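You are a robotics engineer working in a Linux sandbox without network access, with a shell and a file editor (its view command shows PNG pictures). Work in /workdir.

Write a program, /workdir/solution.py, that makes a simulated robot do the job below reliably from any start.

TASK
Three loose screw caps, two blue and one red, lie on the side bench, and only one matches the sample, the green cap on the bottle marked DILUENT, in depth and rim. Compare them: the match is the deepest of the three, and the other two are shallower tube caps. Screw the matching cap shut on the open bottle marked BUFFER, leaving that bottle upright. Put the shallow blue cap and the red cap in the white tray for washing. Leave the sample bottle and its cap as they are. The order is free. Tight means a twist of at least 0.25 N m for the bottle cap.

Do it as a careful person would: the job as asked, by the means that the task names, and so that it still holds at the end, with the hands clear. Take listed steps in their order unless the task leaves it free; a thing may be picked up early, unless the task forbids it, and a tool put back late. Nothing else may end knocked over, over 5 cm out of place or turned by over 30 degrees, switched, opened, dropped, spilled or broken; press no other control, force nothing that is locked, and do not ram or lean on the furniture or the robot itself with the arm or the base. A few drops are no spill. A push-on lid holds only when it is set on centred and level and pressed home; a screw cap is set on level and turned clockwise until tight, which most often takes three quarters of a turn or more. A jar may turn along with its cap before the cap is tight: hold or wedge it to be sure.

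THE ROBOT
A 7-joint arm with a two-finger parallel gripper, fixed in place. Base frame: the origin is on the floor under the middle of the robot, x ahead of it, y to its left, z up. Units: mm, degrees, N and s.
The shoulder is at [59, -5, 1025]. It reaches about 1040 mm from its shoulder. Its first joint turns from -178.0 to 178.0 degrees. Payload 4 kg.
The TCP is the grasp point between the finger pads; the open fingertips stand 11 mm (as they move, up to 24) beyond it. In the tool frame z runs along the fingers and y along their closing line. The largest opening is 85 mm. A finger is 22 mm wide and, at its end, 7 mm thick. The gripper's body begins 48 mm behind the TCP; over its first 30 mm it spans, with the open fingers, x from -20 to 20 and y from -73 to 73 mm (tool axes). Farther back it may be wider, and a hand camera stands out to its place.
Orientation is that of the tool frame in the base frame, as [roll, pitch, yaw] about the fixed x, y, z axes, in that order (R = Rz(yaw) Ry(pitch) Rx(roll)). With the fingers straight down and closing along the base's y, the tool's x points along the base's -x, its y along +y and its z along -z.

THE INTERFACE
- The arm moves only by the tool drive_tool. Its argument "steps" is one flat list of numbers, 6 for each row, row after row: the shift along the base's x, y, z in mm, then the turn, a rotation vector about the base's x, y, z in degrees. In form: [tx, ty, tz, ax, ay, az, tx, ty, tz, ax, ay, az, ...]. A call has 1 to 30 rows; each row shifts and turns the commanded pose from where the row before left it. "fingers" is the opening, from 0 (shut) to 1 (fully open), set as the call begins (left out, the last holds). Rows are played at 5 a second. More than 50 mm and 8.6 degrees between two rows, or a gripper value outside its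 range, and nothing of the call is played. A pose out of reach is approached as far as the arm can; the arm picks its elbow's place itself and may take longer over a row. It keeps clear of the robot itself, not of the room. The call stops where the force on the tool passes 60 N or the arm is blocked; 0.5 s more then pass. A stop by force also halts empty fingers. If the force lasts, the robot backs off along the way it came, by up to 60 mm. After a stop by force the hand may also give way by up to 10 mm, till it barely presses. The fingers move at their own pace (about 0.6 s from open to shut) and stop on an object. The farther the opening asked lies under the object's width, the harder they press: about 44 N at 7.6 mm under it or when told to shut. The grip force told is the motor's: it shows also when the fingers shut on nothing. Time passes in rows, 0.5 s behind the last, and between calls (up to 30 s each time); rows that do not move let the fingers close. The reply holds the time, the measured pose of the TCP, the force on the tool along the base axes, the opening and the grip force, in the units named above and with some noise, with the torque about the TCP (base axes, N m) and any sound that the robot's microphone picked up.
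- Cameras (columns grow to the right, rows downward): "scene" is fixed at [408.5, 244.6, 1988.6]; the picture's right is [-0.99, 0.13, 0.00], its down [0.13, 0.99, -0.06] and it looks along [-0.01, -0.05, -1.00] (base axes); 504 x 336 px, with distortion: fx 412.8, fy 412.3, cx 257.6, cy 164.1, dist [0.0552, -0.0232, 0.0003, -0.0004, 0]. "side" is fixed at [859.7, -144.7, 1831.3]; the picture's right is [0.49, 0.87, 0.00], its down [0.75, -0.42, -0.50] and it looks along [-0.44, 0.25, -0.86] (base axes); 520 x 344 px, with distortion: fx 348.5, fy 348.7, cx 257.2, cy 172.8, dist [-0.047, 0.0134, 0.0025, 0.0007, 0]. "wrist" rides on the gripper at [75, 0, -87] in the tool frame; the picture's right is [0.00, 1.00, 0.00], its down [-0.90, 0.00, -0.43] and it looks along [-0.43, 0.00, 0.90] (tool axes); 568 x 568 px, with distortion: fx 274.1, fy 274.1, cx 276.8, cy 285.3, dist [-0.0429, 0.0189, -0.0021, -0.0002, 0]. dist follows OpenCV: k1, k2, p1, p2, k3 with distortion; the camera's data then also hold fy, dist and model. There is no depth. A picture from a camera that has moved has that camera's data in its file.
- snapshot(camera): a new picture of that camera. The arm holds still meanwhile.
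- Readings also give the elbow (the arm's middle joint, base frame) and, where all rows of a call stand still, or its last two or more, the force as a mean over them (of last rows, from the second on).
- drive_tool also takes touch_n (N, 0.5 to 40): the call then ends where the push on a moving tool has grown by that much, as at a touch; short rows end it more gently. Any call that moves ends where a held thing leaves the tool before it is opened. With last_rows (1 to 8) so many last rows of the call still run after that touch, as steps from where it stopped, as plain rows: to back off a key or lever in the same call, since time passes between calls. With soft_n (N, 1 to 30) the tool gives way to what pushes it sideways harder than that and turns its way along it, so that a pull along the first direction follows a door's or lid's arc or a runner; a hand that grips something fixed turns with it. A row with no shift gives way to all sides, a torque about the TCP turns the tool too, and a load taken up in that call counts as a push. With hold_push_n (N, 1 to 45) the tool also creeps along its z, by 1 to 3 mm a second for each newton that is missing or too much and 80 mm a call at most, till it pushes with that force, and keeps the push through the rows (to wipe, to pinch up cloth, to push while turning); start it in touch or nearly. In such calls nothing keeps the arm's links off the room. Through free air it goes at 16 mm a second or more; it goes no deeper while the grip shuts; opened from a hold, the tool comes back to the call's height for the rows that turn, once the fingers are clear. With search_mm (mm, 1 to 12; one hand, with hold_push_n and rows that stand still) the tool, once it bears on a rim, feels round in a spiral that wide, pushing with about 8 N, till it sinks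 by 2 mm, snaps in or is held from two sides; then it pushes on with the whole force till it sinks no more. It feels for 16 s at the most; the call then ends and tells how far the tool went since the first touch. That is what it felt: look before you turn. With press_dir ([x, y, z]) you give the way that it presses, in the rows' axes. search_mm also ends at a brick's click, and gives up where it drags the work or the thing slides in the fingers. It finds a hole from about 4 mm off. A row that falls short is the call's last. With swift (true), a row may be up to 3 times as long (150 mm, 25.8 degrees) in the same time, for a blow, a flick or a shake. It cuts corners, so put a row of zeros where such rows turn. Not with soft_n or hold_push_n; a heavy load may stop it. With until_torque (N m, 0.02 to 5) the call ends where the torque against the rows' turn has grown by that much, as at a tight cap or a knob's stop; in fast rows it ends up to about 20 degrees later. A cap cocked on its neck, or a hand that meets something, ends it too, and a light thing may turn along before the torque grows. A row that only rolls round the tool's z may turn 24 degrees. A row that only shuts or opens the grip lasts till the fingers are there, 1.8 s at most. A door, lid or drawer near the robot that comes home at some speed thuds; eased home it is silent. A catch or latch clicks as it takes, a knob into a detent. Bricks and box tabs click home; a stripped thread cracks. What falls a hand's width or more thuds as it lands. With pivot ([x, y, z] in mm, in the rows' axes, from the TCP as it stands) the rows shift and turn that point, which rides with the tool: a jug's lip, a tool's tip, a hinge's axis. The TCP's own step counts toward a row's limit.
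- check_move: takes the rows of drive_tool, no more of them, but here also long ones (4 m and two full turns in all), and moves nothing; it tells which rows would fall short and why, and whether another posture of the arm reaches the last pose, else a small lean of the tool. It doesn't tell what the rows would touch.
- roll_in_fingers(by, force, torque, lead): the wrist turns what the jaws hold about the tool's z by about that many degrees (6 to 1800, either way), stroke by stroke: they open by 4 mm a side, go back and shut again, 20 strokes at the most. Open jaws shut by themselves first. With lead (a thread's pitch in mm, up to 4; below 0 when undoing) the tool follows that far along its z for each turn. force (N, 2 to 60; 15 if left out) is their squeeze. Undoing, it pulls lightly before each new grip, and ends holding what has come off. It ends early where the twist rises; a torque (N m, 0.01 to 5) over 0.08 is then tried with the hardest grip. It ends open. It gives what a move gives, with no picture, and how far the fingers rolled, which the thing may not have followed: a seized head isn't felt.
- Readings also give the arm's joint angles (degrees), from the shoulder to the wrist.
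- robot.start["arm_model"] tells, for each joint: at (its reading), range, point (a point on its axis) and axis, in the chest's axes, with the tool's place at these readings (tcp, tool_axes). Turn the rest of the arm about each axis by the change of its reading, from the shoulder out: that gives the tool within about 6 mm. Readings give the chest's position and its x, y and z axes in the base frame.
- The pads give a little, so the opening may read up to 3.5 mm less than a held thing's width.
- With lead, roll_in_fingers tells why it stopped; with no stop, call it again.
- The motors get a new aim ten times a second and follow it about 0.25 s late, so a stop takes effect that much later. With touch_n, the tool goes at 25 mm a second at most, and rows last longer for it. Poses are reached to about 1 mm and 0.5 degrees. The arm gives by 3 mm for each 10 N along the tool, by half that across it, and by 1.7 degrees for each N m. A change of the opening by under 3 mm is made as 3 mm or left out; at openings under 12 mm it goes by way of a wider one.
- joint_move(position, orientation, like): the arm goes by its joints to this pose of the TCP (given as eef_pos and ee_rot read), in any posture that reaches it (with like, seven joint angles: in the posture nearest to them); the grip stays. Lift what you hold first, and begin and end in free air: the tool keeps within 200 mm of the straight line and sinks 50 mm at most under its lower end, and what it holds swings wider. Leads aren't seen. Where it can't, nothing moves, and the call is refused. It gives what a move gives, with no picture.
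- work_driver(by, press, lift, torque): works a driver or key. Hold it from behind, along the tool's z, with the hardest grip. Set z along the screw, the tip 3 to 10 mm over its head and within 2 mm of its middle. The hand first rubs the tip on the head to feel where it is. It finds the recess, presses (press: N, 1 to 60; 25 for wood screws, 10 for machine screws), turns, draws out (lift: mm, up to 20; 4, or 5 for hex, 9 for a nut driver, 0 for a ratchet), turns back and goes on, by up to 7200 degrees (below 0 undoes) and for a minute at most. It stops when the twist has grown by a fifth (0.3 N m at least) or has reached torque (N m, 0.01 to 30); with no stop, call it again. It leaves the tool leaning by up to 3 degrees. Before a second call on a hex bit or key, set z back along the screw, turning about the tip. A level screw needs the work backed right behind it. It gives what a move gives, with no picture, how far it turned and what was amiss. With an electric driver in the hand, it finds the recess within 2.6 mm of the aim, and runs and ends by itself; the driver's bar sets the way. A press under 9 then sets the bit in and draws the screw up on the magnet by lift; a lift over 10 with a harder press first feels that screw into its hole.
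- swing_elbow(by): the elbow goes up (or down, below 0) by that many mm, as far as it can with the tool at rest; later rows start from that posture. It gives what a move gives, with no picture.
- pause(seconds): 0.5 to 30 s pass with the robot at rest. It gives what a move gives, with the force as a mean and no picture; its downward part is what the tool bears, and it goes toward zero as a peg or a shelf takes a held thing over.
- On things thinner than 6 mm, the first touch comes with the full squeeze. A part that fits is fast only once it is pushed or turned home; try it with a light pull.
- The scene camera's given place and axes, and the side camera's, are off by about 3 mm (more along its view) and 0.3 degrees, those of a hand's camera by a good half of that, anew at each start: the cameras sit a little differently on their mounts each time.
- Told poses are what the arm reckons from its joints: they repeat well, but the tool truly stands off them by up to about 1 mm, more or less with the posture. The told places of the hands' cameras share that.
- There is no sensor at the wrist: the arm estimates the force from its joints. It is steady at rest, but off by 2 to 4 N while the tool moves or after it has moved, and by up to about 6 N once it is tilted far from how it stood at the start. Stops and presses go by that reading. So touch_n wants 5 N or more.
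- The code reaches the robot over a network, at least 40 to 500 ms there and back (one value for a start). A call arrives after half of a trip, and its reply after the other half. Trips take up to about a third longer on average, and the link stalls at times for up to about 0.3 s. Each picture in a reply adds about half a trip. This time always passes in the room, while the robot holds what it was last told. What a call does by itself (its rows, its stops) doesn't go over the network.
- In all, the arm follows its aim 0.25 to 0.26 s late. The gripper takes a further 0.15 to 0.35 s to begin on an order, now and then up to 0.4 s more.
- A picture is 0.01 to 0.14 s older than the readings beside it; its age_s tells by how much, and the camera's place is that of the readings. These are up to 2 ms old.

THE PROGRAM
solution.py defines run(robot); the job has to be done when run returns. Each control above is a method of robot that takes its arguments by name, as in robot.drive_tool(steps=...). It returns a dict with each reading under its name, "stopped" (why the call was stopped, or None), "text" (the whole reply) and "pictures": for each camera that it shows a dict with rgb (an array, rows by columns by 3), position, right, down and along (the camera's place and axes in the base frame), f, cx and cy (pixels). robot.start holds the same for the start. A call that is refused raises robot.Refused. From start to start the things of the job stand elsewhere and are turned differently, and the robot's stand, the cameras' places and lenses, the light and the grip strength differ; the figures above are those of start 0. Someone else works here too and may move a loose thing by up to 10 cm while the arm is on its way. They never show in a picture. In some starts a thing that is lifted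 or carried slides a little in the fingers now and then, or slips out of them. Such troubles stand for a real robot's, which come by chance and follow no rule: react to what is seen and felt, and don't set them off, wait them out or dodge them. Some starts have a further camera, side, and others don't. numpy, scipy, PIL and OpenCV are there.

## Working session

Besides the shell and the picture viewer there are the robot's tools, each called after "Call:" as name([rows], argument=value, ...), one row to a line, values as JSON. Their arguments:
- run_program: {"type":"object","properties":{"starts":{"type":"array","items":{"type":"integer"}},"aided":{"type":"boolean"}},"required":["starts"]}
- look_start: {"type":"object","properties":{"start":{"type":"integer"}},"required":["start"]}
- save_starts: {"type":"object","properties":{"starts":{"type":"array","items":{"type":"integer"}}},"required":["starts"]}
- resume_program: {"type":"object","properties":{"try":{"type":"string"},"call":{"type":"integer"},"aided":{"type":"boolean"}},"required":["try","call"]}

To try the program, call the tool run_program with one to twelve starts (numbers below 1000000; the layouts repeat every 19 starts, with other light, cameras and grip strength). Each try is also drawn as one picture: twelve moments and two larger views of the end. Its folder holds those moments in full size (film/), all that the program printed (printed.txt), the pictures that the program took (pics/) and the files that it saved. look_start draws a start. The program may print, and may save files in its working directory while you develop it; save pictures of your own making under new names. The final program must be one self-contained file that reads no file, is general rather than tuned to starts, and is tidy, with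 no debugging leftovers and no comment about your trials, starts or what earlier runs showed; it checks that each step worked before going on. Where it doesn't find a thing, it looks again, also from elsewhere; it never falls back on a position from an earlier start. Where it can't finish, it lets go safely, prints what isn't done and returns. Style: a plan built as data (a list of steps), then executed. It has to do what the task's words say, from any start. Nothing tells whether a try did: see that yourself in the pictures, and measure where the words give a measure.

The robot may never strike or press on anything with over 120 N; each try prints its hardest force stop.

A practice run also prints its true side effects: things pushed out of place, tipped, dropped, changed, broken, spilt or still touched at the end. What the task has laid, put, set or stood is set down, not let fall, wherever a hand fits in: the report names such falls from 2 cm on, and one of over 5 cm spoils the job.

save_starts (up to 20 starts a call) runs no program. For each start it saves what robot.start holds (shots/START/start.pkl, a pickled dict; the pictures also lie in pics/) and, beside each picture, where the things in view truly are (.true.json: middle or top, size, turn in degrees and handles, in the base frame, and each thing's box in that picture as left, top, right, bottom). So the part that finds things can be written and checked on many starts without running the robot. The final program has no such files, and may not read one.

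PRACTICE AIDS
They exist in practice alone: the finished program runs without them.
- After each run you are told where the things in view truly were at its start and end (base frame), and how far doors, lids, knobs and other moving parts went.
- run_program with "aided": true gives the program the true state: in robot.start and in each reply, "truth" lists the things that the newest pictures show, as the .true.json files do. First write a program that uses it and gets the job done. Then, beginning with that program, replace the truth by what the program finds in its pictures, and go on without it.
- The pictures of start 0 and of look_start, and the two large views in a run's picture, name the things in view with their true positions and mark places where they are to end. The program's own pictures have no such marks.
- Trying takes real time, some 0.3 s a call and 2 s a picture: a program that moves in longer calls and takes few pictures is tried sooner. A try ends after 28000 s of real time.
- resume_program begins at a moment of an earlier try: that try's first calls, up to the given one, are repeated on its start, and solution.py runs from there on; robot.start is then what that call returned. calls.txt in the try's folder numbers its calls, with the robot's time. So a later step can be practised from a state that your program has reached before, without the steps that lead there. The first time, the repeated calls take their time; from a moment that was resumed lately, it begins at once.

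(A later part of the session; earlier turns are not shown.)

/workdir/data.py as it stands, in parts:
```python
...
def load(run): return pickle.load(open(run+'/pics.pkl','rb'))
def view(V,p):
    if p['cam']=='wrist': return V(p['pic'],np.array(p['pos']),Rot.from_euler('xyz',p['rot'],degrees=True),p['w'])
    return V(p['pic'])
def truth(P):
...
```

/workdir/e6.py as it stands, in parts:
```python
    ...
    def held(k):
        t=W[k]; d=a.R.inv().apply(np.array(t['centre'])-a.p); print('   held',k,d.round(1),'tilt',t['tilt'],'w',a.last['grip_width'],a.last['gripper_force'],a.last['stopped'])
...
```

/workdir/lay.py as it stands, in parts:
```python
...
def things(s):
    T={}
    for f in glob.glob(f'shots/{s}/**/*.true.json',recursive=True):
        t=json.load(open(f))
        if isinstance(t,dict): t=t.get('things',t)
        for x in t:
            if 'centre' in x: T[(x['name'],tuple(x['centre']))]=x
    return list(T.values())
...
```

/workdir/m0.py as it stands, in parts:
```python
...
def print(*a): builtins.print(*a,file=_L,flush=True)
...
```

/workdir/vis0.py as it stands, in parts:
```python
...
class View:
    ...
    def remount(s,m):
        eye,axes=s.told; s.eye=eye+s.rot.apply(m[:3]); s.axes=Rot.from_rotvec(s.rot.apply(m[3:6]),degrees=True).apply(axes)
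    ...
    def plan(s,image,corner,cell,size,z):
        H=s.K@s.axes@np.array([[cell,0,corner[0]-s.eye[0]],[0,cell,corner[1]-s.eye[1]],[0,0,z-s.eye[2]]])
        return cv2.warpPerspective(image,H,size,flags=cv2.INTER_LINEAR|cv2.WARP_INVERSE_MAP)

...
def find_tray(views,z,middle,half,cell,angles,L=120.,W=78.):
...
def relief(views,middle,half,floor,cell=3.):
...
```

View /workdir/v/neck.png

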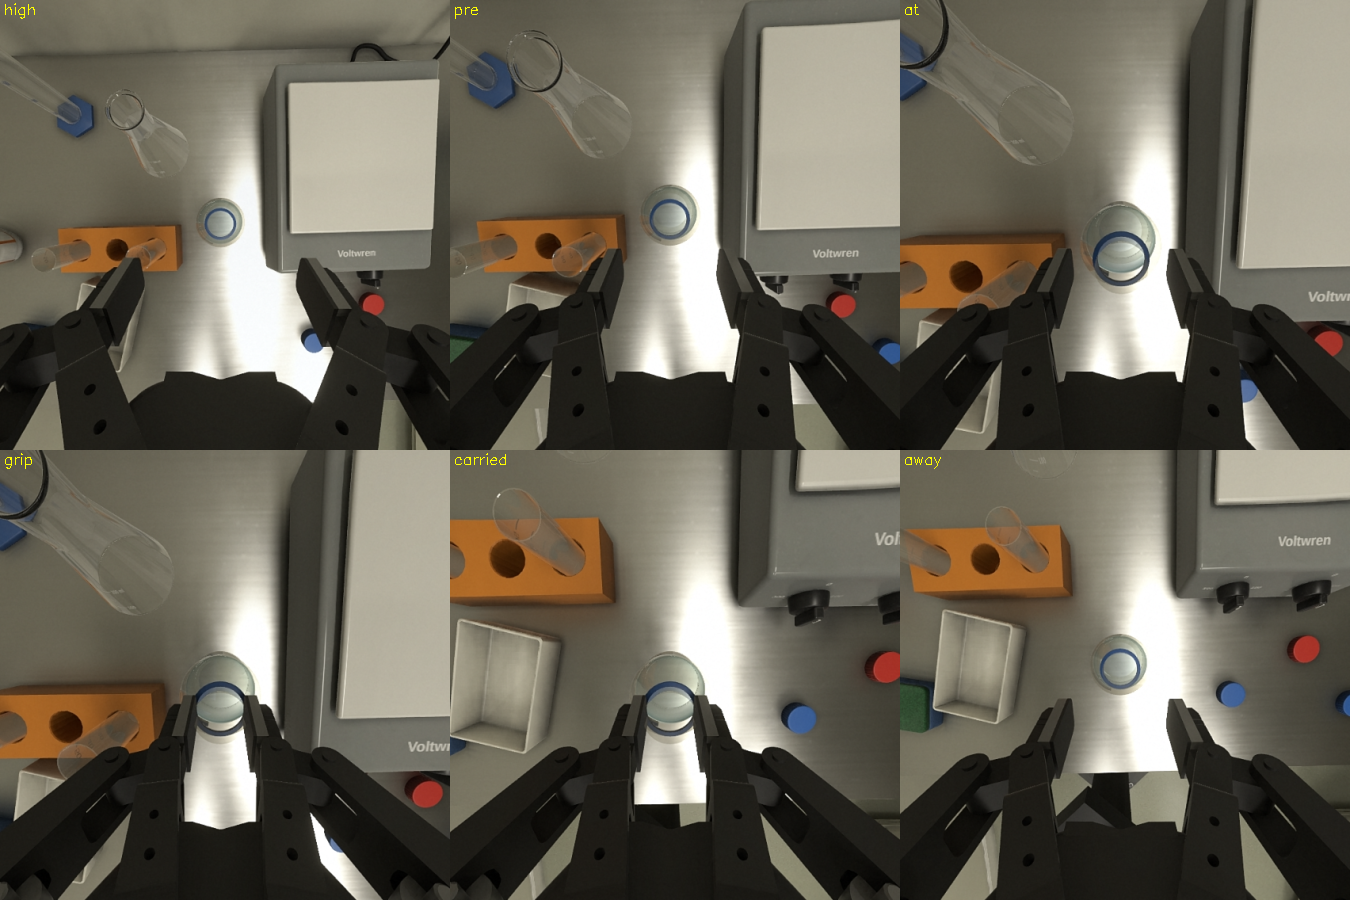

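```bash
cd /workdir; cat > t9.py <<'EOF'
from vis0 import *; from data import *; import time
M=pickle.load(open('calib.pkl','rb'))
def tray2(views,z,middle,half,cell,angles,L=120.,W=78.,mode=0):
    n=int(2*half/cell); corner=np.asarray(middle)[:2]-half
    g=np.zeros((n,n,2),np.float32); count=np.zeros((n,n),np.float32)
    for v in views:
        seen=cv2.erode(v.plan(v.valid.astype(np.uint8),corner,cell,(n,n),z),np.ones((7,7),np.uint8),borderValue=0)
        f=cv2.GaussianBlur(np.log(v.plan(v.grey,corner,cell,(n,n),z)+20),(0,0),1/cell)
        if mode==0:
            d=np.dstack([cv2.Sobel(f,-1,1,0),cv2.Sobel(f,-1,0,1)])/(8*cell)
            g+=seen[...,None]*d/(np.linalg.norm(d,axis=2,keepdims=True)+.025)
        count+=seen
    g/=np.maximum(count,1)[...,None]
    return g,corner,n
ims=[]
for run in RUNS:
    P=load(run); T=truth(P); V=[view(View,p) for p in P if p['tag']=='survey']
    for v in V: v.remount(M[run])
    t=[x for x in T if x['name']=='reagent reservoir'][0]; bench=np.mean(M[run][8::4]-[16,12,12])
    c=np.mean([x['centre'][:2] for x in T if x['name']=='tall tube cap'],0)
    t0=time.time(); B=find_tray(V,bench+42,c,560,2.,range(0,180,3)); 
    far=[b for b in B if np.linalg.norm(b[1]-t['centre'][:2])>25]
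    b=B[0]; print(run,'bench %.1f'%bench,'%.2f'%b[0],(b[1]-t['centre'][:2]).round(1),(b[2]-t['yaw']+90)%180-90,'false %.2f'%far[0][0],far[0][1].round(),round(time.time()-t0,1))
    n=200; corner=np.array(t['centre'][:2])-100
    S=np.zeros((n,n),np.float32); C=S.copy()
    for v in V:
        m=v.plan(v.valid.astype(np.float32),corner,1,(n,n),bench+42)>.99; S+=m*v.plan(v.grey,corner,1,(n,n),bench+42); C+=m
    ims.append(cv2.resize(S/np.maximum(C,1),None,fx=1.5,fy=1.5))
ims.append(ims[0]*0)
cv2.imwrite('v/tray.png',np.vstack([np.hstack(ims[i:i+4]) for i in (0,4,8)]))
EOF
python t9.py
```

```text
runs/019_start17 bench 898.2 0.43 [ 2.  -1.1] 2.0 false 0.35 [335. 494.] 2.3
runs/019_start3 bench 897.3 0.40 [-1.1  0. ] -1.0 false 0.40 [328. 447.] 2.2
runs/019_start6 bench 902.0 0.50 [ 0.9 -0.2] 0.0 false 0.27 [225. 578.] 2.6
runs/020_start19 bench 901.6 0.45 [-1.8  0.1] 0.0 false 0.27 [184. 552.] 2.0
runs/020_start20 bench 902.9 0.47 [-0.8 -1.5] 1.0 false 0.30 [116. 610.] 2.0
runs/020_start21 bench 901.7 0.46 [ 0.2 -1.3] 0.0 false 0.33 [164. 443.] 2.1
runs/020_start23 bench 899.5 0.44 [ 1.2 -1. ] -1.0 false 0.28 [193. 545.] 2.2
runs/020_start24 bench 902.2 0.49 [-1.7 -1.5] -1.0 false 0.28 [254. 555.] 2.2
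runs/020_start26 bench 899.8 0.45 [0.8 0. ] 0.0 false 0.26 [326. 506.] 2.2
runs/020_start27 bench 902.9 0.47 [-1.1 -0.3] 0.0 false 0.29 [221. 518.] 2.2
runs/020_start28 bench 899.8 0.47 [ 0.6 -0.8] 1.0 false 0.36 [124. 417.] 2.4[ WARN:0@28.117] global loadsave.cpp:1063 imwrite_ Unsupported depth image for selected encoder is fallbacked to CV_8U.
```

View /workdir/v/tray.png

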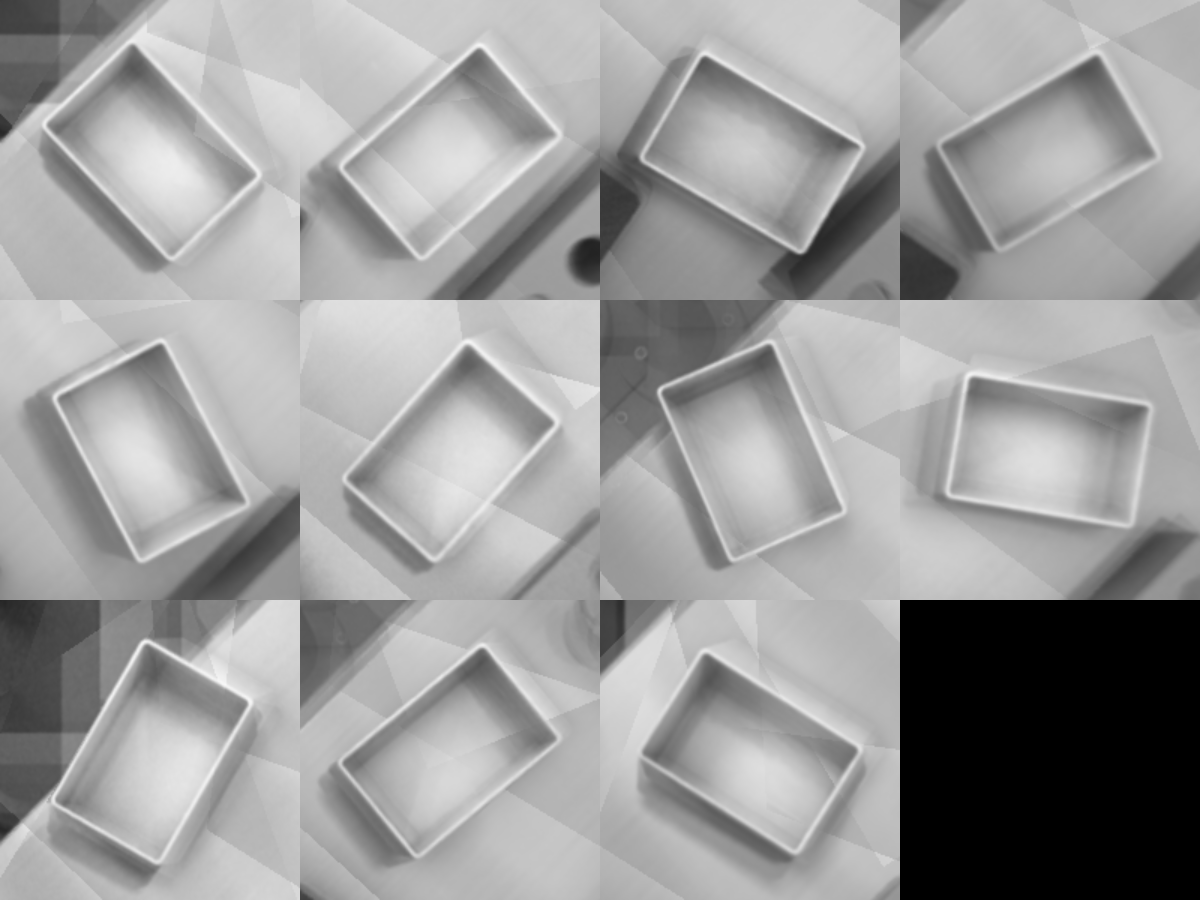

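```bash
cd /workdir; cat > t9.py <<'EOF'
from vis0 import *; from data import *; import time
M=pickle.load(open('calib.pkl','rb'))
def detail(v):
    f=np.log(v.grey+20); m=v.valid.astype(np.float32)
    blur=lambda im,s:cv2.GaussianBlur(im*m,(0,0),s)/(cv2.GaussianBlur(m,(0,0),s)+1e-6)
    return f,m
def tray2(views,z,middle,half,cell,angles,L=124.,W=82.):
    n=int(2*half/cell); corner=np.asarray(middle)[:2]-half
    S=np.zeros((n,n),np.float32); C=S.copy()
    for v in views:
        seen=(v.plan(v.valid.astype(np.float32),corner,cell,(n,n),z)>.99).astype(np.float32)
        f=np.log(v.plan(v.grey,corner,cell,(n,n),z)+20)
        f=f-cv2.GaussianBlur(f*seen,(0,0),8/cell)/(cv2.GaussianBlur(seen,(0,0),8/cell)+1e-6)
        S+=seen*f; C+=seen
    f=cv2.GaussianBlur(S/np.maximum(C,1),(0,0),.8/cell); best=[]
    sh=lambda im,dx,dy:cv2.warpAffine(im,np.float32([[1,0,-dx/cell],[0,1,-dy/cell]]),(n,n))
    for a in angles:
        Mx=cv2.getRotationMatrix2D((n/2,n/2),float(a),1); r=cv2.warpAffine(f,Mx,(n,n))
        e=cv2.blur(r,(1,int(14/cell)|1)); s=cv2.blur(r,(int(14/cell)|1,1))
        e=np.tanh((e-np.maximum(sh(e,4,0),sh(e,-4,0)))/.05); s=np.tanh((s-np.maximum(sh(s,0,4),sh(s,0,-4)))/.05)
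        e=cv2.blur(e,(1,int((W-20)/cell)|1)); s=cv2.blur(s,(int((L-20)/cell)|1,1))
        four=np.array([sh(e,L/2,0),sh(e,-L/2,0),sh(s,0,W/2),sh(s,0,-W/2)])
        sc=(four.mean(0)+four.min(0))/2
        _,top,_,at=cv2.minMaxLoc(sc); p=cv2.invertAffineTransform(Mx)@[*at,1]
        best.append((top,corner+cell*p,a))
    return sorted(best,key=lambda t:-t[0])
for run in RUNS:
    P=load(run); T=truth(P); V=[view(View,p) for p in P if p['tag']=='survey']; V2=[view(View,p) for p in P if p['tag']=='tray']
    for v in V+V2: v.remount(M[run])
    t=[x for x in T if x['name']=='reagent reservoir'][0]; bench=np.mean(M[run][8::4]-[16,12,12])
    c=np.mean([x['centre'][:2] for x in T if x['name']=='tall tube cap'],0)
    t0=time.time(); B=tray2(V,bench+42,c,560,1.5,np.arange(0,180,2.5)); 
    far=[b for b in B if np.linalg.norm(b[1]-t['centre'][:2])>25]
    b=B[0]; print(run[5:],'%.2f'%b[0],(b[1]-t['centre'][:2]).round(1),(b[2]-t['yaw']+90)%180-90,'false %.2f'%far[0][0],round(time.time()-t0,1),end=' | ')
    for v in V2:
        c2=tray2([v],bench+42,b[1],110,1.,b[2]+np.arange(-10,11,1.))[0]; print('%.2f'%c2[0],(c2[1]-t['centre'][:2]).round(1),(c2[2]-t['yaw']+90)%180-90,end=' ')
    print([round(tray2(V,bench+42,b[1],110,1.,[t['yaw']],L,L-42)[0][0],2) for L in (122,124,125,126,128)])
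EOF
python t9.py
```

```text
019_start17 0.84 [ 0.9 -1.1] 1.5 false 0.19 2.8 | 0.62 [ 0.9 -1.1] 0.5 0.96 [ 0.9 -1.1] 0.5 [0.61, 0.99, 0.99, 0.99, 0.42]
019_start3 0.83 [ 0.1 -0.1] -1.5 false 0.18 1.7 | 0.92 [ 0.9 -0.7] -0.5 0.36 [-0.6  0.6] -0.5 [0.66, 0.98, 0.96, 0.96, 0.24]
019_start6 0.98 [1.7 0. ] 0.0 false 0.20 1.9 | 0.47 [2.5 0.5] 0.0 0.89 [ 1.3 -1.3] 0.0 [0.54, 1.0, 0.99, 0.99, 0.15]
020_start19 0.92 [-1.2 -0.5] 0.0 false 0.19 2.0 | 0.89 [-0.8 -1.8] 0.0 0.19 [-1.2 -0.5] 0.0 [0.39, 0.98, 0.97, 0.98, 0.48]
020_start20 0.96 [ 0.6 -0.8] 0.5 false 0.19 1.9 | 0.58 [ 0.6 -0.8] 0.5 0.37 [ 0.6 -0.8] 0.5 [0.65, 0.99, 0.99, 0.99, 0.36]
020_start21 0.85 [-0.2 -0.4] 0.5 false 0.18 1.8 | 0.94 [ 0.4 -1.2] -0.5 0.45 [-0.9  0.3] 0.5 [0.41, 0.99, 0.98, 0.99, 0.3]
020_start23 0.78 [1.1 0.5] 0.5 false 0.20 1.8 | 0.83 [2.  0.1] -0.5 0.64 [ 1.6 -0.8] -0.5 [0.39, 0.99, 0.99, 0.99, 0.12]
020_start24 0.93 [-1.3 -2.1] 0.0 false 0.20 2.0 | 0.21 [24.4  2. ] -1.0 0.90 [-0.3 -1.9] -1.0 [0.77, 0.99, 0.98, 0.96, 0.12]
020_start26 0.70 [ 1.  -0.7] 0.0 false 0.20 2.0 | 0.96 [1.3 0.7] 0.0 0.56 [1.  1.6] -3.0 [0.39, 0.96, 0.98, 0.99, 0.17]
020_start27 0.51 [ 0.4 -1.2] -1.0 false 0.20 1.8 | 0.91 [ 0.4 -1.2] 0.0 0.39 [-1.8 -0.7] 0.0 [0.32, 0.97, 0.98, 0.98, 0.14]
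020_start28 0.62 [-0.   0.1] 0.5 false 0.22 1.7 | 0.36 [ 0.5 -0.7] 0.5 0.81 [ 0.5 -0.7] -0.5 [0.13, 0.94, 0.96, 0.97, 0.61]
```

Create /workdir/main.py:
```python
"""Screw the deepest of three loose caps on the BUFFER bottle and put the other two in the tray.

Everything is found with the wrist camera and looked at again just before it is touched.
The job is the list PLAN at the end of the file. Units: mm, degrees, N, N m.
"""
import itertools
import math
from dataclasses import dataclass
from typing import Callable

import cv2
import numpy as np
from scipy.optimize import least_squares
from scipy.spatial.transform import Rotation

# Sizes of the things. Heights count from the bench top.
USUAL_BENCH_HEIGHT = 900.0
TUBE_CAP_DEPTH, BOTTLE_CAP_DEPTH = 12.0, 16.0
BOTTLE_RADIUS, SHOULDER_HEIGHT = 31.0, 108.0
COLLAR_RADIUS, COLLAR_HEIGHT = 15.65, 117.0
RIM_HEIGHT, SEAT_HEIGHT, CAPPED_HEIGHT = 133.0, 124.0, 136.5
THREAD_PITCH = 4.0
TRAY_LENGTH, TRAY_WIDTH, TRAY_HEIGHT, TRAY_FLOOR = 125.0, 83.0, 42.0, 4.0

# The hand and the arm.
FULL_OPENING = 85.0
PALM_DEPTH = 48.0
WRIST_GIVE = 1.7            # degrees for each N m
UPRIGHT_REACH = 600.0       # out to here the hand can stand upright over the bottle
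SPIN_LIMIT = 140

# How the job is done.
TRAVEL_HEIGHT = 185.0
CAP_OPENING = 52.0
TOUCH_FORCE, GUARD_FORCE, PRESS_FORCE = 6, 8, 52
TIGHT_TWIST = 0.25
TRIES = 4


class Trouble(Exception):
    """Something is not as the step needs it."""


def wrap(angle):
    return (angle + 180) % 360 - 180


def unit(angle):
    return np.array([math.cos(math.radians(angle)), math.sin(math.radians(angle))])


def distance(a, b):
    return float(np.linalg.norm(np.asarray(a)[:2] - np.asarray(b)[:2]))


def tip_reach(opening):
    """How far the fingertips stand beyond the TCP."""
    return float(np.interp(opening, [0, 35, 50, 70, 85], [24, 23, 21, 16.5, 11]))


# ---------------------------------------------------------------------------------- the arm

class Arm:
    """Moves the hand. A pose is a position, a spin about the fingers' axis (0 with the camera on
    the far side) and a lean of the fingers away from the robot, which lengthens the reach."""

    def __init__(self, robot):
        self.robot = robot
        self.state = robot.start
        model = robot.start["arm_model"]
        joints = np.array(model["point"]) + robot.start["chest position"]
        self.foot = joints[0, :2]
        self.shoulder_height = joints[1, 2]
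        self.upper_arm = np.linalg.norm(joints[3] - joints[1])
        self.forearm = np.linalg.norm(joints[5] - joints[3])
        self.hand = np.linalg.norm(np.array(model["tcp"]) - model["point"][5])
        self.wrist_limit = model["range"][5][1]

    @property
    def position(self):
        return np.array(self.state["eef_pos"], float)

    @property
    def rotation(self):
        return Rotation.from_euler("xyz", self.state["ee_rot"], degrees=True)

    @property
    def yaw(self):
        return self.state["ee_rot"][2]

    @property
    def opening(self):
        return self.state["grip_width"]

    def radius(self, point):
        return distance(point, self.foot)

    def bearing(self, point):
        return math.degrees(math.atan2(point[1] - self.foot[1], point[0] - self.foot[0]))

    def orientation(self, point, spin, lean):
        upward = Rotation.from_euler("ZYZ", [self.bearing(point), -lean, spin], degrees=True)
        return upward * Rotation.from_euler("x", 180, degrees=True)

    def spin_and_lean(self):
        facing = Rotation.from_euler("z", -self.bearing(self.position), degrees=True)
        axes = (facing * self.rotation).as_matrix()
        lean = math.degrees(math.atan2(axes[0, 2], -axes[2, 2]))
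        front = Rotation.from_euler("y", lean, degrees=True).apply(axes[:, 0])
        last_joint = self.state["joint angles"][6]
        return last_joint + wrap(math.degrees(math.atan2(front[1], front[0])) - last_joint), lean

    def bends(self, point, lean):
        """Shoulder, elbow and wrist angles for a pose, or None where it is out of reach."""
        out = self.radius(point) - self.hand * math.sin(math.radians(lean))
        up = point[2] + self.hand * math.cos(math.radians(lean)) - self.shoulder_height
        a, b = self.upper_arm, self.forearm
        cosine = (out ** 2 + up ** 2 - a ** 2 - b ** 2) / (2 * a * b)
        if not -0.8 < cosine < 0.95:
            return None
        elbow = math.acos(cosine)
        shoulder = math.atan2(out, up) - math.atan2(b * math.sin(elbow), a + b * cosine)
        shoulder, elbow = math.degrees(shoulder), math.degrees(elbow)
        wrist = 180 - lean - shoulder - elbow
        return (shoulder, elbow, wrist) if wrist < self.wrist_limit - 3 else None

    def least_lean(self, point, at_least=0):
        for lean in range(max(0, round(at_least)), 60):
            if self.bends(point, lean):
                return lean
        raise Trouble("a place is out of reach")

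    def drive(self, rows, **options):
        """Plays up to 30 rows; tells whether the call was stopped."""
        self.state = self.robot.drive_tool(steps=[float(v) for row in rows for v in row], **options)
        return bool(self.state["stopped"])

    def set_opening(self, opening):
        self.drive([[0] * 6], fingers=opening / FULL_OPENING)

    def untwist(self, point, spin, lean):
        """Goes by the joints to a pose, with the whole arm in one upright plane."""
        lean = self.least_lean(point, lean)
        shoulder, elbow, wrist = self.bends(point, lean)
        self.state = self.robot.joint_move(
            position=[float(v) for v in point],
            orientation=self.orientation(point, spin, lean).as_euler("xyz", degrees=True).tolist(),
            like=[self.bearing(point), shoulder, 0, elbow, 0, wrist, float(spin)])

    def rows_to(self, goal, spin, lean, step):
        start, (first_spin, first_lean) = self.position, self.spin_and_lean()
        turn = abs(spin - first_spin + wrap(self.bearing(goal) - self.bearing(start))) + abs(lean - first_lean)
        count = max(1, math.ceil(np.linalg.norm(goal - start) / step), math.ceil(turn / 7))
        while True:
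            rows, before = [], self.rotation
            for share in np.arange(1, count + 1) / count:
                point = start + share * (goal - start)
                tilt = first_lean + share * (lean - first_lean)
                if not self.bends(point, tilt):
                    tilt = self.least_lean(point, tilt)
                after = self.orientation(point, first_spin + share * (spin - first_spin), tilt)
                rows.append([*(goal - start) / count, *(after * before.inv()).as_rotvec(degrees=True)])
                before = after
            if max(np.linalg.norm(row[3:]) for row in rows) < 8.3 or count > 120:
                return rows
            count += 2

    def go(self, point, spin=None, lean=0, step=40, within=2.5, guarded=False):
        """Goes straight to a pose. A guarded move gives up at a light touch."""
        point = np.array(point, float)
        spin = self.spin_and_lean()[0] if spin is None else spin
        lean = self.least_lean(point, lean)
        options = {"touch_n": GUARD_FORCE} if guarded else {}
        for _ in range(7):
            before = self.position
            if abs(self.state["joint angles"][2]) > 45 and before[2] > USUAL_BENCH_HEIGHT + TRAVEL_HEIGHT - 10:
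                self.untwist(before, *self.spin_and_lean())
            stopped = self.drive(self.rows_to(point, spin, lean, step)[:30], **options)
            if stopped and not (guarded and np.linalg.norm(self.position - before) > 2):
                raise Trouble("a move was stopped")
            off = np.linalg.norm(self.position - point)
            askew = math.degrees((self.rotation.inv() * self.orientation(point, spin, lean)).magnitude())
            if off < within and askew < 1:
                return
        if off > 2.5 or askew > 1.5:
            raise Trouble("a move fell short")

    def rise_to(self, height):
        if self.position[2] < height - 3:
            spin, lean = self.spin_and_lean()
            self.go([*self.position[:2], height], spin, lean if lean > 2 else 0)

    def feel_down(self, lowest):
        """Sinks slowly, at most to a height; tells whether something bears the hand."""
        touched_at = None
        for _ in range(8):
            rows = min(30, int(self.position[2] - lowest))
            if rows < 1:
                break
            if self.drive([[0, 0, -1, 0, 0, 0]] * rows, touch_n=TOUCH_FORCE):
                if touched_at is not None and touched_at - self.position[2] < 1.5:
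                    return True
                touched_at = self.position[2]
        return False

    def palm_rows(self, sink=0.0, turn=0.0):
        """Sinks and turns the hand, and takes out the tilt that pressing gives it."""
        level = np.degrees(np.cross(self.rotation.apply([0, 0, 1]), [0, 0, -1]))
        row = np.array([0, 0, -sink, level[0], level[1], turn]) / 3
        if self.drive([row] * 3, pivot=[0, 0, PALM_DEPTH]):
            raise Trouble("the palm was stopped")

    def missing_push(self, force):
        """How far to sink for the hand to push down with a force."""
        return float(np.clip(0.45 * (force - self.state["ft_force"][2]), -10, 10))

    def push(self, force):
        for _ in range(8):
            if abs(self.missing_push(force)) < 1.2:
                return
            self.palm_rows(sink=self.missing_push(force))


# ---------------------------------------------------------------------------------- pictures

class View:
    """An undistorted, white-balanced wrist picture with the hand masked out."""

    def __init__(self, picture, arm):
        self.matrix = np.array([[picture["f"], 0, picture["cx"]],
                                [0, picture.get("fy", picture["f"]), picture["cy"]], [0, 0, 1.0]])
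        self.told = (np.array(picture["position"], float),
                     np.array([picture["right"], picture["down"], picture["along"]], float))
        self.eye, self.axes = self.told
        self.position, self.rotation = arm.position, arm.rotation
        raw, lens = np.asarray(picture["rgb"]), np.array(picture.get("dist", [0] * 5), float)
        rgb = cv2.undistort(raw, self.matrix, lens).astype(np.float32)
        valid = cv2.undistort(np.full(raw.shape[:2], 255, np.uint8), self.matrix, lens) > 250
        valid &= self.past_hand(valid.shape, arm.opening)
        valid[[0, -1]] = valid[:, [0, -1]] = False
        self.valid = valid.astype(np.float32)

        tones = rgb[valid][::7]
        tones = tones[(tones.min(1) > 40) & (tones.max(1) < 235)]
        gain = np.median(tones[:, 1:2] / tones, axis=0) if len(tones) else np.ones(3)
        red, green, blue = cv2.split(np.minimum(rgb * gain / gain.min(), 255).astype(np.float32))
        self.light = np.log((red + green + blue) / 3 + 20)
        self.colour = {"blue": np.minimum(blue - red, 2.2 * (blue - green)),
                       "red": red - green - 1.2 * np.maximum(green - blue, 0),
                       "green": green - np.maximum(red, blue)}

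    def past_hand(self, shape, opening):
        """The pixels above the fingers and between them."""
        def pixel(*point):
            return self.project(self.position + self.rotation.apply(point))

        tip = tip_reach(opening)
        row, column = np.indices(shape)
        between = (column > pixel(-11, -opening / 2, tip)[0] + 2) & (column < pixel(-11, opening / 2, tip)[0] - 2)
        return (row < pixel(11, 0, tip)[1] - 5) | (between & (row < pixel(20, 0, -PALM_DEPTH)[1] - 8))

    def remount(self, mount):
        """Corrects the camera's place by a shift and a rotation vector in the tool's axes."""
        eye, axes = self.told
        self.eye = eye + self.rotation.apply(mount[:3])
        self.axes = Rotation.from_rotvec(self.rotation.apply(mount[3:6]), degrees=True).apply(axes)

    def project(self, points):
        seen = (np.asarray(points, float) - self.eye) @ self.axes.T @ self.matrix.T
        return seen[..., :2] / seen[..., 2:]

    def hit(self, pixels, height):
        """Where the pixels' rays meet a level plane."""
        rays = np.column_stack([pixels, np.ones(len(pixels))]) @ np.linalg.inv(self.matrix).T @ self.axes
        return self.eye[:2] + rays[:, :2] * (height - self.eye[2]) / rays[:, 2:]

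    def plan(self, image, grid, height):
        """The image laid out on a grid in a level plane."""
        place = np.array([[grid.cell, 0, grid.corner[0] - self.eye[0]],
                          [0, grid.cell, grid.corner[1] - self.eye[1]], [0, 0, height - self.eye[2]]])
        return cv2.warpPerspective(image, self.matrix @ self.axes @ place, grid.shape,
                                   flags=cv2.INTER_LINEAR | cv2.WARP_INVERSE_MAP)

    def spokes(self, colour, xy, height, radii):
        """Pixels and colour values along the unhidden spokes round a point."""
        directions = np.array([unit(a) for a in range(0, 360, 6)])
        flat = xy + directions[:, None] * radii[:, None]
        points = np.dstack([flat, np.full(flat.shape[:2], height)])
        if ((points - self.eye) @ self.axes[2]).min() < 20:
            return []
        pixels = self.project(points).astype(np.float32)
        clear = cv2.remap(self.valid, pixels, None, cv2.INTER_LINEAR).min(1) > 0.99
        return zip(pixels[clear], cv2.remap(self.colour[colour], pixels, None, cv2.INTER_LINEAR)[clear])


class Grid:
    """A square of cells on the bench."""

    def __init__(self, middle, half, cell):
        self.corner, self.cell = np.asarray(middle)[:2] - half, cell
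        self.shape = (int(2 * half / cell),) * 2

    def zeros(self):
        return np.zeros(self.shape, np.float32)

    def xy(self, column_and_row):
        return self.corner + self.cell * np.asarray(column_and_row)


def masked_blur(image, mask, sigma):
    return cv2.GaussianBlur(image * mask, (0, 0), sigma) / (cv2.GaussianBlur(mask, (0, 0), sigma) + 1e-6)


# Round patterns, as bands of (inner radius, outer radius, weight).
DISC = [(0, 14, 1), (24, 31, -1.5)]
RING = [(0, 9, -0.7), (14.3, 16.9, 1), (22, 26, -0.7)]


def find_spots(views, colour, pattern, heights, middle, half):
    """Places where the views agree on a coloured pattern, best first, as (score, xy, height)."""
    grid = Grid(middle, half, 2.5)
    size = int(pattern[-1][1] / grid.cell) + 1
    radii = np.hypot(*np.mgrid[-size:size + 1, -size:size + 1]) * grid.cell
    bands = [((radii >= inner) & (radii <= outer), weight) for inner, outer, weight in pattern]
    kernel = sum(weight * band / band.sum() for band, weight in bands).astype(np.float32)
    scores = np.array([grid.zeros() for _ in heights])
    for score, height in zip(scores, heights):
        for view in views:
            seen = cv2.erode(view.plan(view.valid, grid, height), np.ones((15, 15)), borderValue=0) > 0.5
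            coloured = np.clip((view.plan(view.colour[colour], grid, height) - 20) / 25, 0, 1)
            fit = cv2.dilate(cv2.filter2D(coloured, -1, kernel), np.ones((3, 3)))
            score += seen * np.maximum(fit - 0.45, -0.08)
        score[:] = cv2.GaussianBlur(score, (0, 0), 0.8)
    best, spots = scores.max(0), []
    while len(spots) < 6 and best.max() > 0.12:
        _, score, _, at = cv2.minMaxLoc(best)
        spots.append((score, grid.xy(at), heights[scores[:, at[1], at[0]].argmax()]))
        cv2.circle(best, at, int(30 / grid.cell), 0, -1)
    return spots


def cap_outline(view, colour, xy, height):
    """Pixels where the colour of a cap that is expected at xy has fallen halfway."""
    radii, outline = np.arange(4, 36, 0.25), []
    for pixels, values in view.spokes(colour, xy, height, radii):
        inner = np.median(values[:20])
        faded = np.flatnonzero(values < 0.4 * inner)
        if inner < 30 or not len(faded) or not 24 <= faded[0] <= len(radii) - 10:
            continue
        edge = faded[0]
        half = (np.median(values[edge - 18:edge - 6]) + values[edge:edge + 16].min()) / 2
        last = np.flatnonzero(values[:edge + 8] >= half)[-1]
        if last < edge + 7:
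            share = (values[last] - half) / (values[last] - values[last + 1])
            outline.append(pixels[last] + share * (pixels[last + 1] - pixels[last]))
    return np.reshape(outline, (-1, 2))


def collar_outline(view, xy, height):
    """Pixels along the middle of the open bottle's blue collar, which is expected round xy."""
    outline = []
    for pixels, values in view.spokes("blue", xy, height, COLLAR_RADIUS + np.arange(-6, 6.1, 0.25)):
        peak, base = values.max(), max(values[0], values[-1])
        if peak - base > 18 and base < 0.55 * peak:
            outline.append(np.average(pixels, axis=0, weights=np.maximum(values - (peak + base) / 2, 0)))
    return np.reshape(outline, (-1, 2))


def outline_misfit(view, pixels, xy, top, radius, skirt):
    """How far each pixel's ray passes from an upright cylinder that hangs `skirt` below `top`."""
    upper = view.hit(pixels, top)
    along = view.hit(pixels, top - skirt) - upper
    share = np.clip(((xy - upper) * along).sum(1) / np.maximum((along ** 2).sum(1), 1e-9), 0, 1)
    return np.linalg.norm(upper + share[:, None] * along - xy, axis=1) - radius


def centre_of(view, trace, xy, top, radius, skirt=0.0):
    """Fits a round thing of known size to the outline that trace(xy) gives; None if it isn't there."""
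    for _ in range(2):
        pixels = trace(xy)
        if len(pixels) < 20:
            return None
        xy = least_squares(lambda at: outline_misfit(view, pixels, at, top, radius, skirt), xy,
                           loss="soft_l1", f_scale=0.4).x
    return xy


def find_tray(views, height, middle, half, cell, angles):
    """The best fit of the tray's rim, a thin bright rectangle, as (score, xy, angle)."""
    grid = Grid(middle, half, cell)
    total, count = grid.zeros(), grid.zeros()
    for view in views:
        seen = (view.plan(view.valid, grid, height) > 0.99).astype(np.float32)
        light = view.plan(view.light, grid, height)
        total += seen * (light - masked_blur(light, seen, 8 / cell))
        count += seen
    mean = cv2.GaussianBlur(total / np.maximum(count, 1), (0, 0), 0.8 / cell)

    def shifted(image, offset):
        return cv2.warpAffine(image, np.column_stack([np.eye(2), -offset / cell]), grid.shape)

    def sides(image, across, length, apart):
        def smear(source, span):
            return cv2.blur(source, tuple(int(n) | 1 for n in across[::-1] * span / cell))

        line = smear(image, 14)
        ridge = np.tanh((line - np.maximum(shifted(line, 4 * across), shifted(line, -4 * across))) / 0.05)
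        side = smear(ridge, length - 20)
        return [shifted(side, across * apart / 2), shifted(side, -across * apart / 2)]

    fits = []
    for angle in angles:
        turn = cv2.getRotationMatrix2D((grid.shape[0] / 2,) * 2, float(angle), 1)
        image = cv2.warpAffine(mean, turn, grid.shape)
        four = np.array(sides(image, np.array([1, 0]), TRAY_WIDTH, TRAY_LENGTH)
                        + sides(image, np.array([0, 1]), TRAY_LENGTH, TRAY_WIDTH))
        _, score, _, at = cv2.minMaxLoc((four.mean(0) + four.min(0)) / 2)
        fits.append((score, grid.xy(cv2.invertAffineTransform(turn) @ [*at, 1]), float(angle)))
    return max(fits, key=lambda fit: fit[0])


def find_relief(views, bench, middle, half):
    """Points (x, y, z) above the bench at which the fine detail of the views agrees."""
    grid, heights = Grid(middle, half, 3.0), bench + np.arange(-10, 270, 5.0)
    details = []
    for view in views:
        detail = masked_blur(view.light, view.valid, 1) - masked_blur(view.light, view.valid, 3)
        detail /= np.sqrt(masked_blur(detail ** 2, view.valid, 4) + 0.012 ** 2)
        mask = cv2.erode(view.valid, np.ones((7, 7)))
        details.append(np.dstack([detail * mask, mask]))
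    scores = []
    for height in heights:
        plans = np.array([view.plan(detail, grid, height) for view, detail in zip(views, details)])
        values, count = plans[..., 0], plans[..., 1].sum(0)
        agreement = (values.sum(0) ** 2 - (values ** 2).sum(0)) / (count * (count - 1) + 3)
        scores.append(cv2.blur(agreement * (count > 2.5), (5, 5)))
    tops = heights[np.argmax(scores, axis=0)]
    rows, columns = np.nonzero((np.max(scores, axis=0) > 0.25) & (tops > bench + 8))
    return np.column_stack([grid.xy(np.column_stack([columns, rows])), tops[rows, columns]])


# ---------------------------------------------------------------------------------- keeping clear

def disc_points(xy, radius, top):
    offsets = np.mgrid[-radius:radius:3.0, -radius:radius:3.0].reshape(2, -1).T
    offsets = offsets[np.linalg.norm(offsets, axis=1) <= radius]
    return np.column_stack([xy + offsets, np.full(len(offsets), top)])


def crowding(gaps):
    """A cost that grows steeply as points come nearer than 25 mm."""
    return float((np.clip(1 - gaps / 25, 0, 1) ** 4).sum())


def hand_crowding(obstacles, position, yaw, opening):
    """The cost of lowering the upright hand to a position among the obstacles' tops."""
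    boxes = [(-11, 11, opening / 2 + 14, -23),      # back, front, half width, height over the TCP
             (-18, 18, opening / 2 + 30, 18),
             (-20, 20, 73, 60),
             (-55, 98, 20, 85),
             (-40, 40, 40, 95),
             (0, 78, 48, 145)]
    x = (obstacles[:, :2] - position[:2]) @ unit(yaw)
    y = np.abs((obstacles[:, :2] - position[:2]) @ unit(yaw + 90))
    gaps = [np.linalg.norm(np.maximum([np.maximum(back - x, x - front), y - half,
                                       position[2] + height - obstacles[:, 2]], 0), axis=0)
            for back, front, half, height in boxes]
    return crowding(np.min(gaps, axis=0))


def path_crowding(obstacles, start, end):
    """The cost of carrying the bottle low from start to end."""
    offsets, way = obstacles[:, :2] - start, end - start
    share = np.clip(offsets @ way / (way @ way), 0, 1)
    return crowding(np.linalg.norm(offsets - share[:, None] * way, axis=1) - BOTTLE_RADIUS - 5)


# ---------------------------------------------------------------------------------- the job

@dataclass(eq=False)
class Cap:
    colour: str
    xy: np.ndarray = None
    top: float = None
    radius: float = 18.0
    skirt: float = 3.0              # how much of its side is bright enough to show its colour
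    depth: float = TUBE_CAP_DEPTH
    place: str = "unknown"          # or "bench", "hand", "tray", "bottle"


@dataclass
class Tray:
    xy: np.ndarray
    angle: float

    def holds(self, xy):
        along, across = (xy - self.xy) @ unit(self.angle), (xy - self.xy) @ unit(self.angle + 90)
        return abs(along) < TRAY_LENGTH / 2 and abs(across) < TRAY_WIDTH / 2


class Job:
    """What is known of the bench, and the steps that change it."""

    def __init__(self, robot):
        self.robot, self.arm = robot, Arm(robot)
        self.caps = {"red": Cap("red"), "shallow": Cap("blue"), "matching": Cap("blue")}
        self.tray = self.bottle = self.sample = None
        self.bottle_home = None                 # set while the bottle stands away from its place
        self.bench = USUAL_BENCH_HEIGHT         # as the camera sees it
        self.felt_above_seen = 0.0
        self.mount = np.zeros(6)
        self.relief = np.zeros((0, 3))
        self.standing_places = []               # known to be on the bench
        self.held = self.grip_height = self.picked_at = None
        self.surveys = 0
        self.calibrated = self.compared = self.tight = False

        scene = robot.start["pictures"]["scene"]
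        eye, along = np.array(scene["position"]), np.array(scene["along"])
        self.middle = (eye + along * (self.bench - eye[2]) / along[2])[:2]

    # ------------------------------------------------------------------ getting about

    def felt(self, height):
        """The arm's height for a height over the bench."""
        return self.bench + self.felt_above_seen + height

    def travel(self, xy, spin):
        self.arm.rise_to(self.felt(TRAVEL_HEIGHT))
        self.arm.go([*xy, self.felt(TRAVEL_HEIGHT)], spin)
        self.check_grip()

    def look(self):
        view = View(self.robot.snapshot(camera="wrist")["pictures"]["wrist"], self.arm)
        view.remount(self.mount)
        return view

    def look_from_side(self, xy, spin):
        """Looks down on a place with the fingers, and what they hold, out of the way."""
        self.travel(xy - 50 * unit(self.arm.bearing(xy) + spin), spin)
        return self.look()

    def obstacles(self, near, leave_out=None):
        """Tops of what stands near a place; the relief knows the furniture, the rest is tracked."""
        discs = [(cap.xy, 18, cap.top) for cap in self.caps.values() if cap.place in ("bench", "tray")]
        for xy in (self.bottle, self.sample):
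            if xy is not None:
                discs += [(xy, BOTTLE_RADIUS, self.bench + SHOULDER_HEIGHT), (xy, 18, self.bench + CAPPED_HEIGHT)]
        points = np.vstack([self.relief] + [disc_points(*disc) for disc in discs
                                            if leave_out is None or distance(disc[0], leave_out) > 5])
        return points[np.linalg.norm(points[:, :2] - near, axis=1) < 300]

    def freest_spin(self, position, opening, sweep=0):
        """The spin at which the hand has most room, also while it turns clockwise by `sweep`."""
        obstacles, bearing = self.obstacles(position[:2], position), self.arm.bearing(position)

        def cost(spin):
            return 0.001 * abs(spin) + max(hand_crowding(obstacles, position, bearing + spin - turn, opening)
                                           for turn in range(0, sweep + 1, 9))

        return min(range(sweep - SPIN_LIMIT, SPIN_LIMIT + 1, 10), key=cost)

    # ------------------------------------------------------------------ finding things

    def survey(self):
        """Sweeps the bench with the wrist camera, each time from other places, and finds everything."""
        arm = self.arm
        spin, spread = ((90, 12), (-90, 14), (90, 16))[self.surveys % 3]
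        arm.rise_to(self.bench + 335)
        arm.untwist([*arm.foot + 440 * unit(arm.bearing(arm.position)), self.bench + 345], spin, 8)
        views = []
        for index in range(10):
            radius, height, lean = ((440, 345, 8), (520, 335, 10))[(index + self.surveys) % 2]
            bearing = arm.bearing(self.middle) + spread * (index - 4.5)
            arm.go([*arm.foot + radius * unit(bearing), self.bench + height], spin, lean)
            views.append(self.look())
        self.surveys += 1

        self.measure_caps(self.find_caps(views), views)
        self.find_vessels(views)
        for cap in self.caps.values():
            if cap.place == "bench" and self.tray and self.tray.holds(cap.xy):
                cap.place = "tray"
        self.map_furniture(views)

    def find_caps(self, views):
        """Follows each cap that isn't held to where it lies now; returns those to be measured."""
        to_measure = []
        for colour in ("red", "blue"):
            caps = [cap for cap in self.caps.values() if cap.colour == colour and cap is not self.held]
            spots = find_spots(views, colour, DISC, self.bench + np.arange(12, 140, 20), self.middle, 600)
            spots = [spot for spot in spots if spot[0] > 0.8][:len(caps)]
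            orders = itertools.permutations(caps, len(spots))
            order = min(orders, key=lambda order: sum(distance(cap.xy, spot[1]) for cap, spot in zip(order, spots)
                                                      if cap.xy is not None))
            for cap in caps:
                if cap not in order:
                    cap.place = "unknown"
            for cap, (_, xy, height) in zip(order, spots):
                if cap.depth == BOTTLE_CAP_DEPTH and height > self.bench + SEAT_HEIGHT:
                    cap.xy, cap.top, cap.place = xy, self.bench + CAPPED_HEIGHT, "bottle"
                elif self.compared and cap.place in ("bench", "tray") and distance(cap.xy, xy) < 8:
                    cap.place = "bench"
                else:
                    cap.xy, cap.top, cap.place = xy, height + 2, "bench"
                    to_measure.append(cap)
        return to_measure

    def measure_caps(self, caps, survey_views):
        """Looks at caps from two opposite sides and fits their places, tops and radii to all the
        views. The first time, the camera's mount is fitted with them."""
        if not caps:
            return
        views = list(survey_views)
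        for index, cap in enumerate(caps):
            for spin in ((90, -90), (-90, 90))[index % 2]:
                self.travel(cap.xy, spin)
                views.append(self.look())
                spots = find_spots(views[-1:], cap.colour, DISC, [cap.top - 2], cap.xy, 60)
                if not spots or distance(spots[0][1], cap.xy) > 12:
                    cap.place = "unknown"
                    raise Trouble(f"a {cap.colour} cap is no longer where it was seen")

        first = np.concatenate([self.mount] + [[*cap.xy, cap.top, cap.radius, cap.skirt] for cap in caps])
        firmness = np.array([0.35, 0.35, 1.5, 3.5, 3.5, 3.5]) * (100 if self.calibrated else 1)

        def misfit(values):
            errors = [(values[:6] - self.mount) * firmness, 0.3 * (values[10::5] - 3)]
            for view, outlines in zip(views, traces):
                view.remount(values)
                for pixels, cap in zip(outlines, values[6:].reshape(-1, 5)):
                    if len(pixels) >= 35:
                        nearness = 250 / np.linalg.norm(view.eye - cap[:3])
                        errors.append(nearness * outline_misfit(view, pixels, cap[:2], *cap[2:]))
            return np.concatenate(errors)

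        fit = first
        for _ in range(2):
            traces = [[cap_outline(view, cap.colour, values[:2], values[2] - 2)
                       for cap, values in zip(caps, fit[6:].reshape(-1, 5))] for view in views]
            fit = least_squares(misfit, fit, loss="soft_l1", f_scale=0.4).x
            misfit(fit)
        self.mount = fit[:6]
        for cap, values in zip(caps, fit[6:].reshape(-1, 5)):
            cap.xy, (cap.top, cap.radius, cap.skirt) = values[:2], values[2:]
        if not self.calibrated:
            self.bench = min(cap.top for cap in caps) - TUBE_CAP_DEPTH
            self.calibrated = len(caps) == len(self.caps)

    def find_vessels(self, views):
        """Finds the tray, the sample bottle by its green cap and the open bottle by its collar."""
        height = self.bench + TRAY_HEIGHT
        _, xy, angle = find_tray(views, height, self.middle, 600, 1.5, np.arange(0, 180, 2.0))
        score, xy, angle = find_tray(views, height, xy, 110, 1.0, angle + np.arange(-3, 3.1, 0.5))
        self.tray = Tray(xy, angle) if score > 0.5 else None

        spots = find_spots(views, "green", DISC, [self.bench + CAPPED_HEIGHT - 4], self.middle, 600)
        self.sample = spots[0][1] if spots else None

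        if self.caps["matching"].place == "bottle":
            self.bottle = self.caps["matching"].xy
        else:
            spots = find_spots(views, "blue", RING, [self.bench + COLLAR_HEIGHT], self.middle, 600)
            self.bottle = spots[0][1] if spots else None
            self.tight = False

    def map_furniture(self, views):
        """Keeps the relief of all that the job doesn't move."""
        movable = [(cap.xy, 28) for cap in self.caps.values() if cap.place in ("bench", "tray")]
        if self.bottle is not None:
            movable.append((self.bottle, BOTTLE_RADIUS + 12))
        self.relief = find_relief(views, self.bench, self.middle, 520)
        for xy, radius in movable:
            self.relief = self.relief[np.linalg.norm(self.relief[:, :2] - xy, axis=1) > radius]
        self.standing_places += [xy for xy, _ in movable] + ([self.tray.xy] if self.tray else [])

    def sight_cap(self, view, cap):
        """Where a view shows a cap, which has to be near its known place."""
        spots = find_spots([view], cap.colour, DISC, [cap.top - 2], cap.xy, 60)
        xy = None
        if spots and distance(spots[0][1], cap.xy) < 15:
            xy = centre_of(view, lambda at: cap_outline(view, cap.colour, at, cap.top - 2),
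                           spots[0][1], cap.top, cap.radius, cap.skirt)
        if xy is None:
            raise Trouble(f"a {cap.colour} cap is not where it should be")
        return xy

    def sight_collar(self, view):
        height = self.bench + COLLAR_HEIGHT
        spots = find_spots([view], "blue", RING, [height], self.bottle, 60)
        xy = None
        if spots and distance(spots[0][1], self.bottle) < 15:
            xy = centre_of(view, lambda at: collar_outline(view, at, height), spots[0][1], height, COLLAR_RADIUS)
        if xy is None:
            raise Trouble("the open bottle is not where it should be")
        return xy

    def sight_bottle(self):
        """Finds the bottle's axis from two opposite sides, so that the camera's errors cancel."""
        if self.bottle is None:
            raise Trouble("the bottle was not found")
        cap, seen = self.caps["matching"], []
        for spin in (-90, 90):
            view = self.look_from_side(self.bottle, spin)
            seen.append(self.sight_cap(view, cap) if cap.place == "bottle" else self.sight_collar(view))
        if distance(*seen) > 7:
            raise Trouble("two looks disagree on where the bottle is")
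        self.note_bottle(np.mean(seen, axis=0))

    def note_bottle(self, xy):
        self.bottle = xy
        if self.caps["matching"].place == "bottle":
            self.caps["matching"].xy = xy

    def compare_caps(self):
        """The caps stand on one bench, so the deepest is the one with the highest top."""
        if any(cap.place == "unknown" for cap in self.caps.values()):
            raise Trouble("not all three caps were found")
        shallow, deep = sorted((self.caps["shallow"], self.caps["matching"]), key=lambda cap: cap.top)
        red = self.caps["red"]
        lead = deep.top - max(shallow.top, red.top)
        if not 2 < lead < 8 or abs(shallow.top - red.top) > 2:
            self.calibrated = False
            raise Trouble("the caps' depths are not clear")
        deep.depth = BOTTLE_CAP_DEPTH
        self.caps.update(shallow=shallow, matching=deep)
        self.bench = float(np.mean([cap.top - cap.depth for cap in self.caps.values()]))
        self.compared = True

    # ------------------------------------------------------------------ handling caps

    def check_grip(self):
        """Notes a cap that has left the fingers."""
        if self.held and not 25 < self.arm.opening < 41:
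            cap, self.held = self.held, None
            cap.xy, cap.place = self.arm.position[:2], "unknown"
            raise Trouble(f"a {cap.colour} cap is not in the fingers")

    def grasp_pose(self, point, ahead):
        """TCP position and lean that bring the place `ahead` of the TCP on a point, as upright as
        the reach allows, with room to come down on it."""
        for lean in range(45):
            position = point - ahead * self.arm.orientation(point, 0, lean).apply([0, 0, 1])
            if self.arm.bends(position, lean) and self.arm.bends(position + [0, 0, 40], lean):
                return position, lean
        raise Trouble("a thing is out of reach")

    def pick_up(self, cap):
        if cap is self.held:
            return
        if cap.place == "unknown" or not self.compared:
            raise Trouble(f"a {cap.colour} cap has not been found and compared")
        arm, support = self.arm, cap.top - cap.depth + self.felt_above_seen

        def pose():
            return self.grasp_pose(np.array([*cap.xy, support + 9]), 18)

        position, lean = pose()
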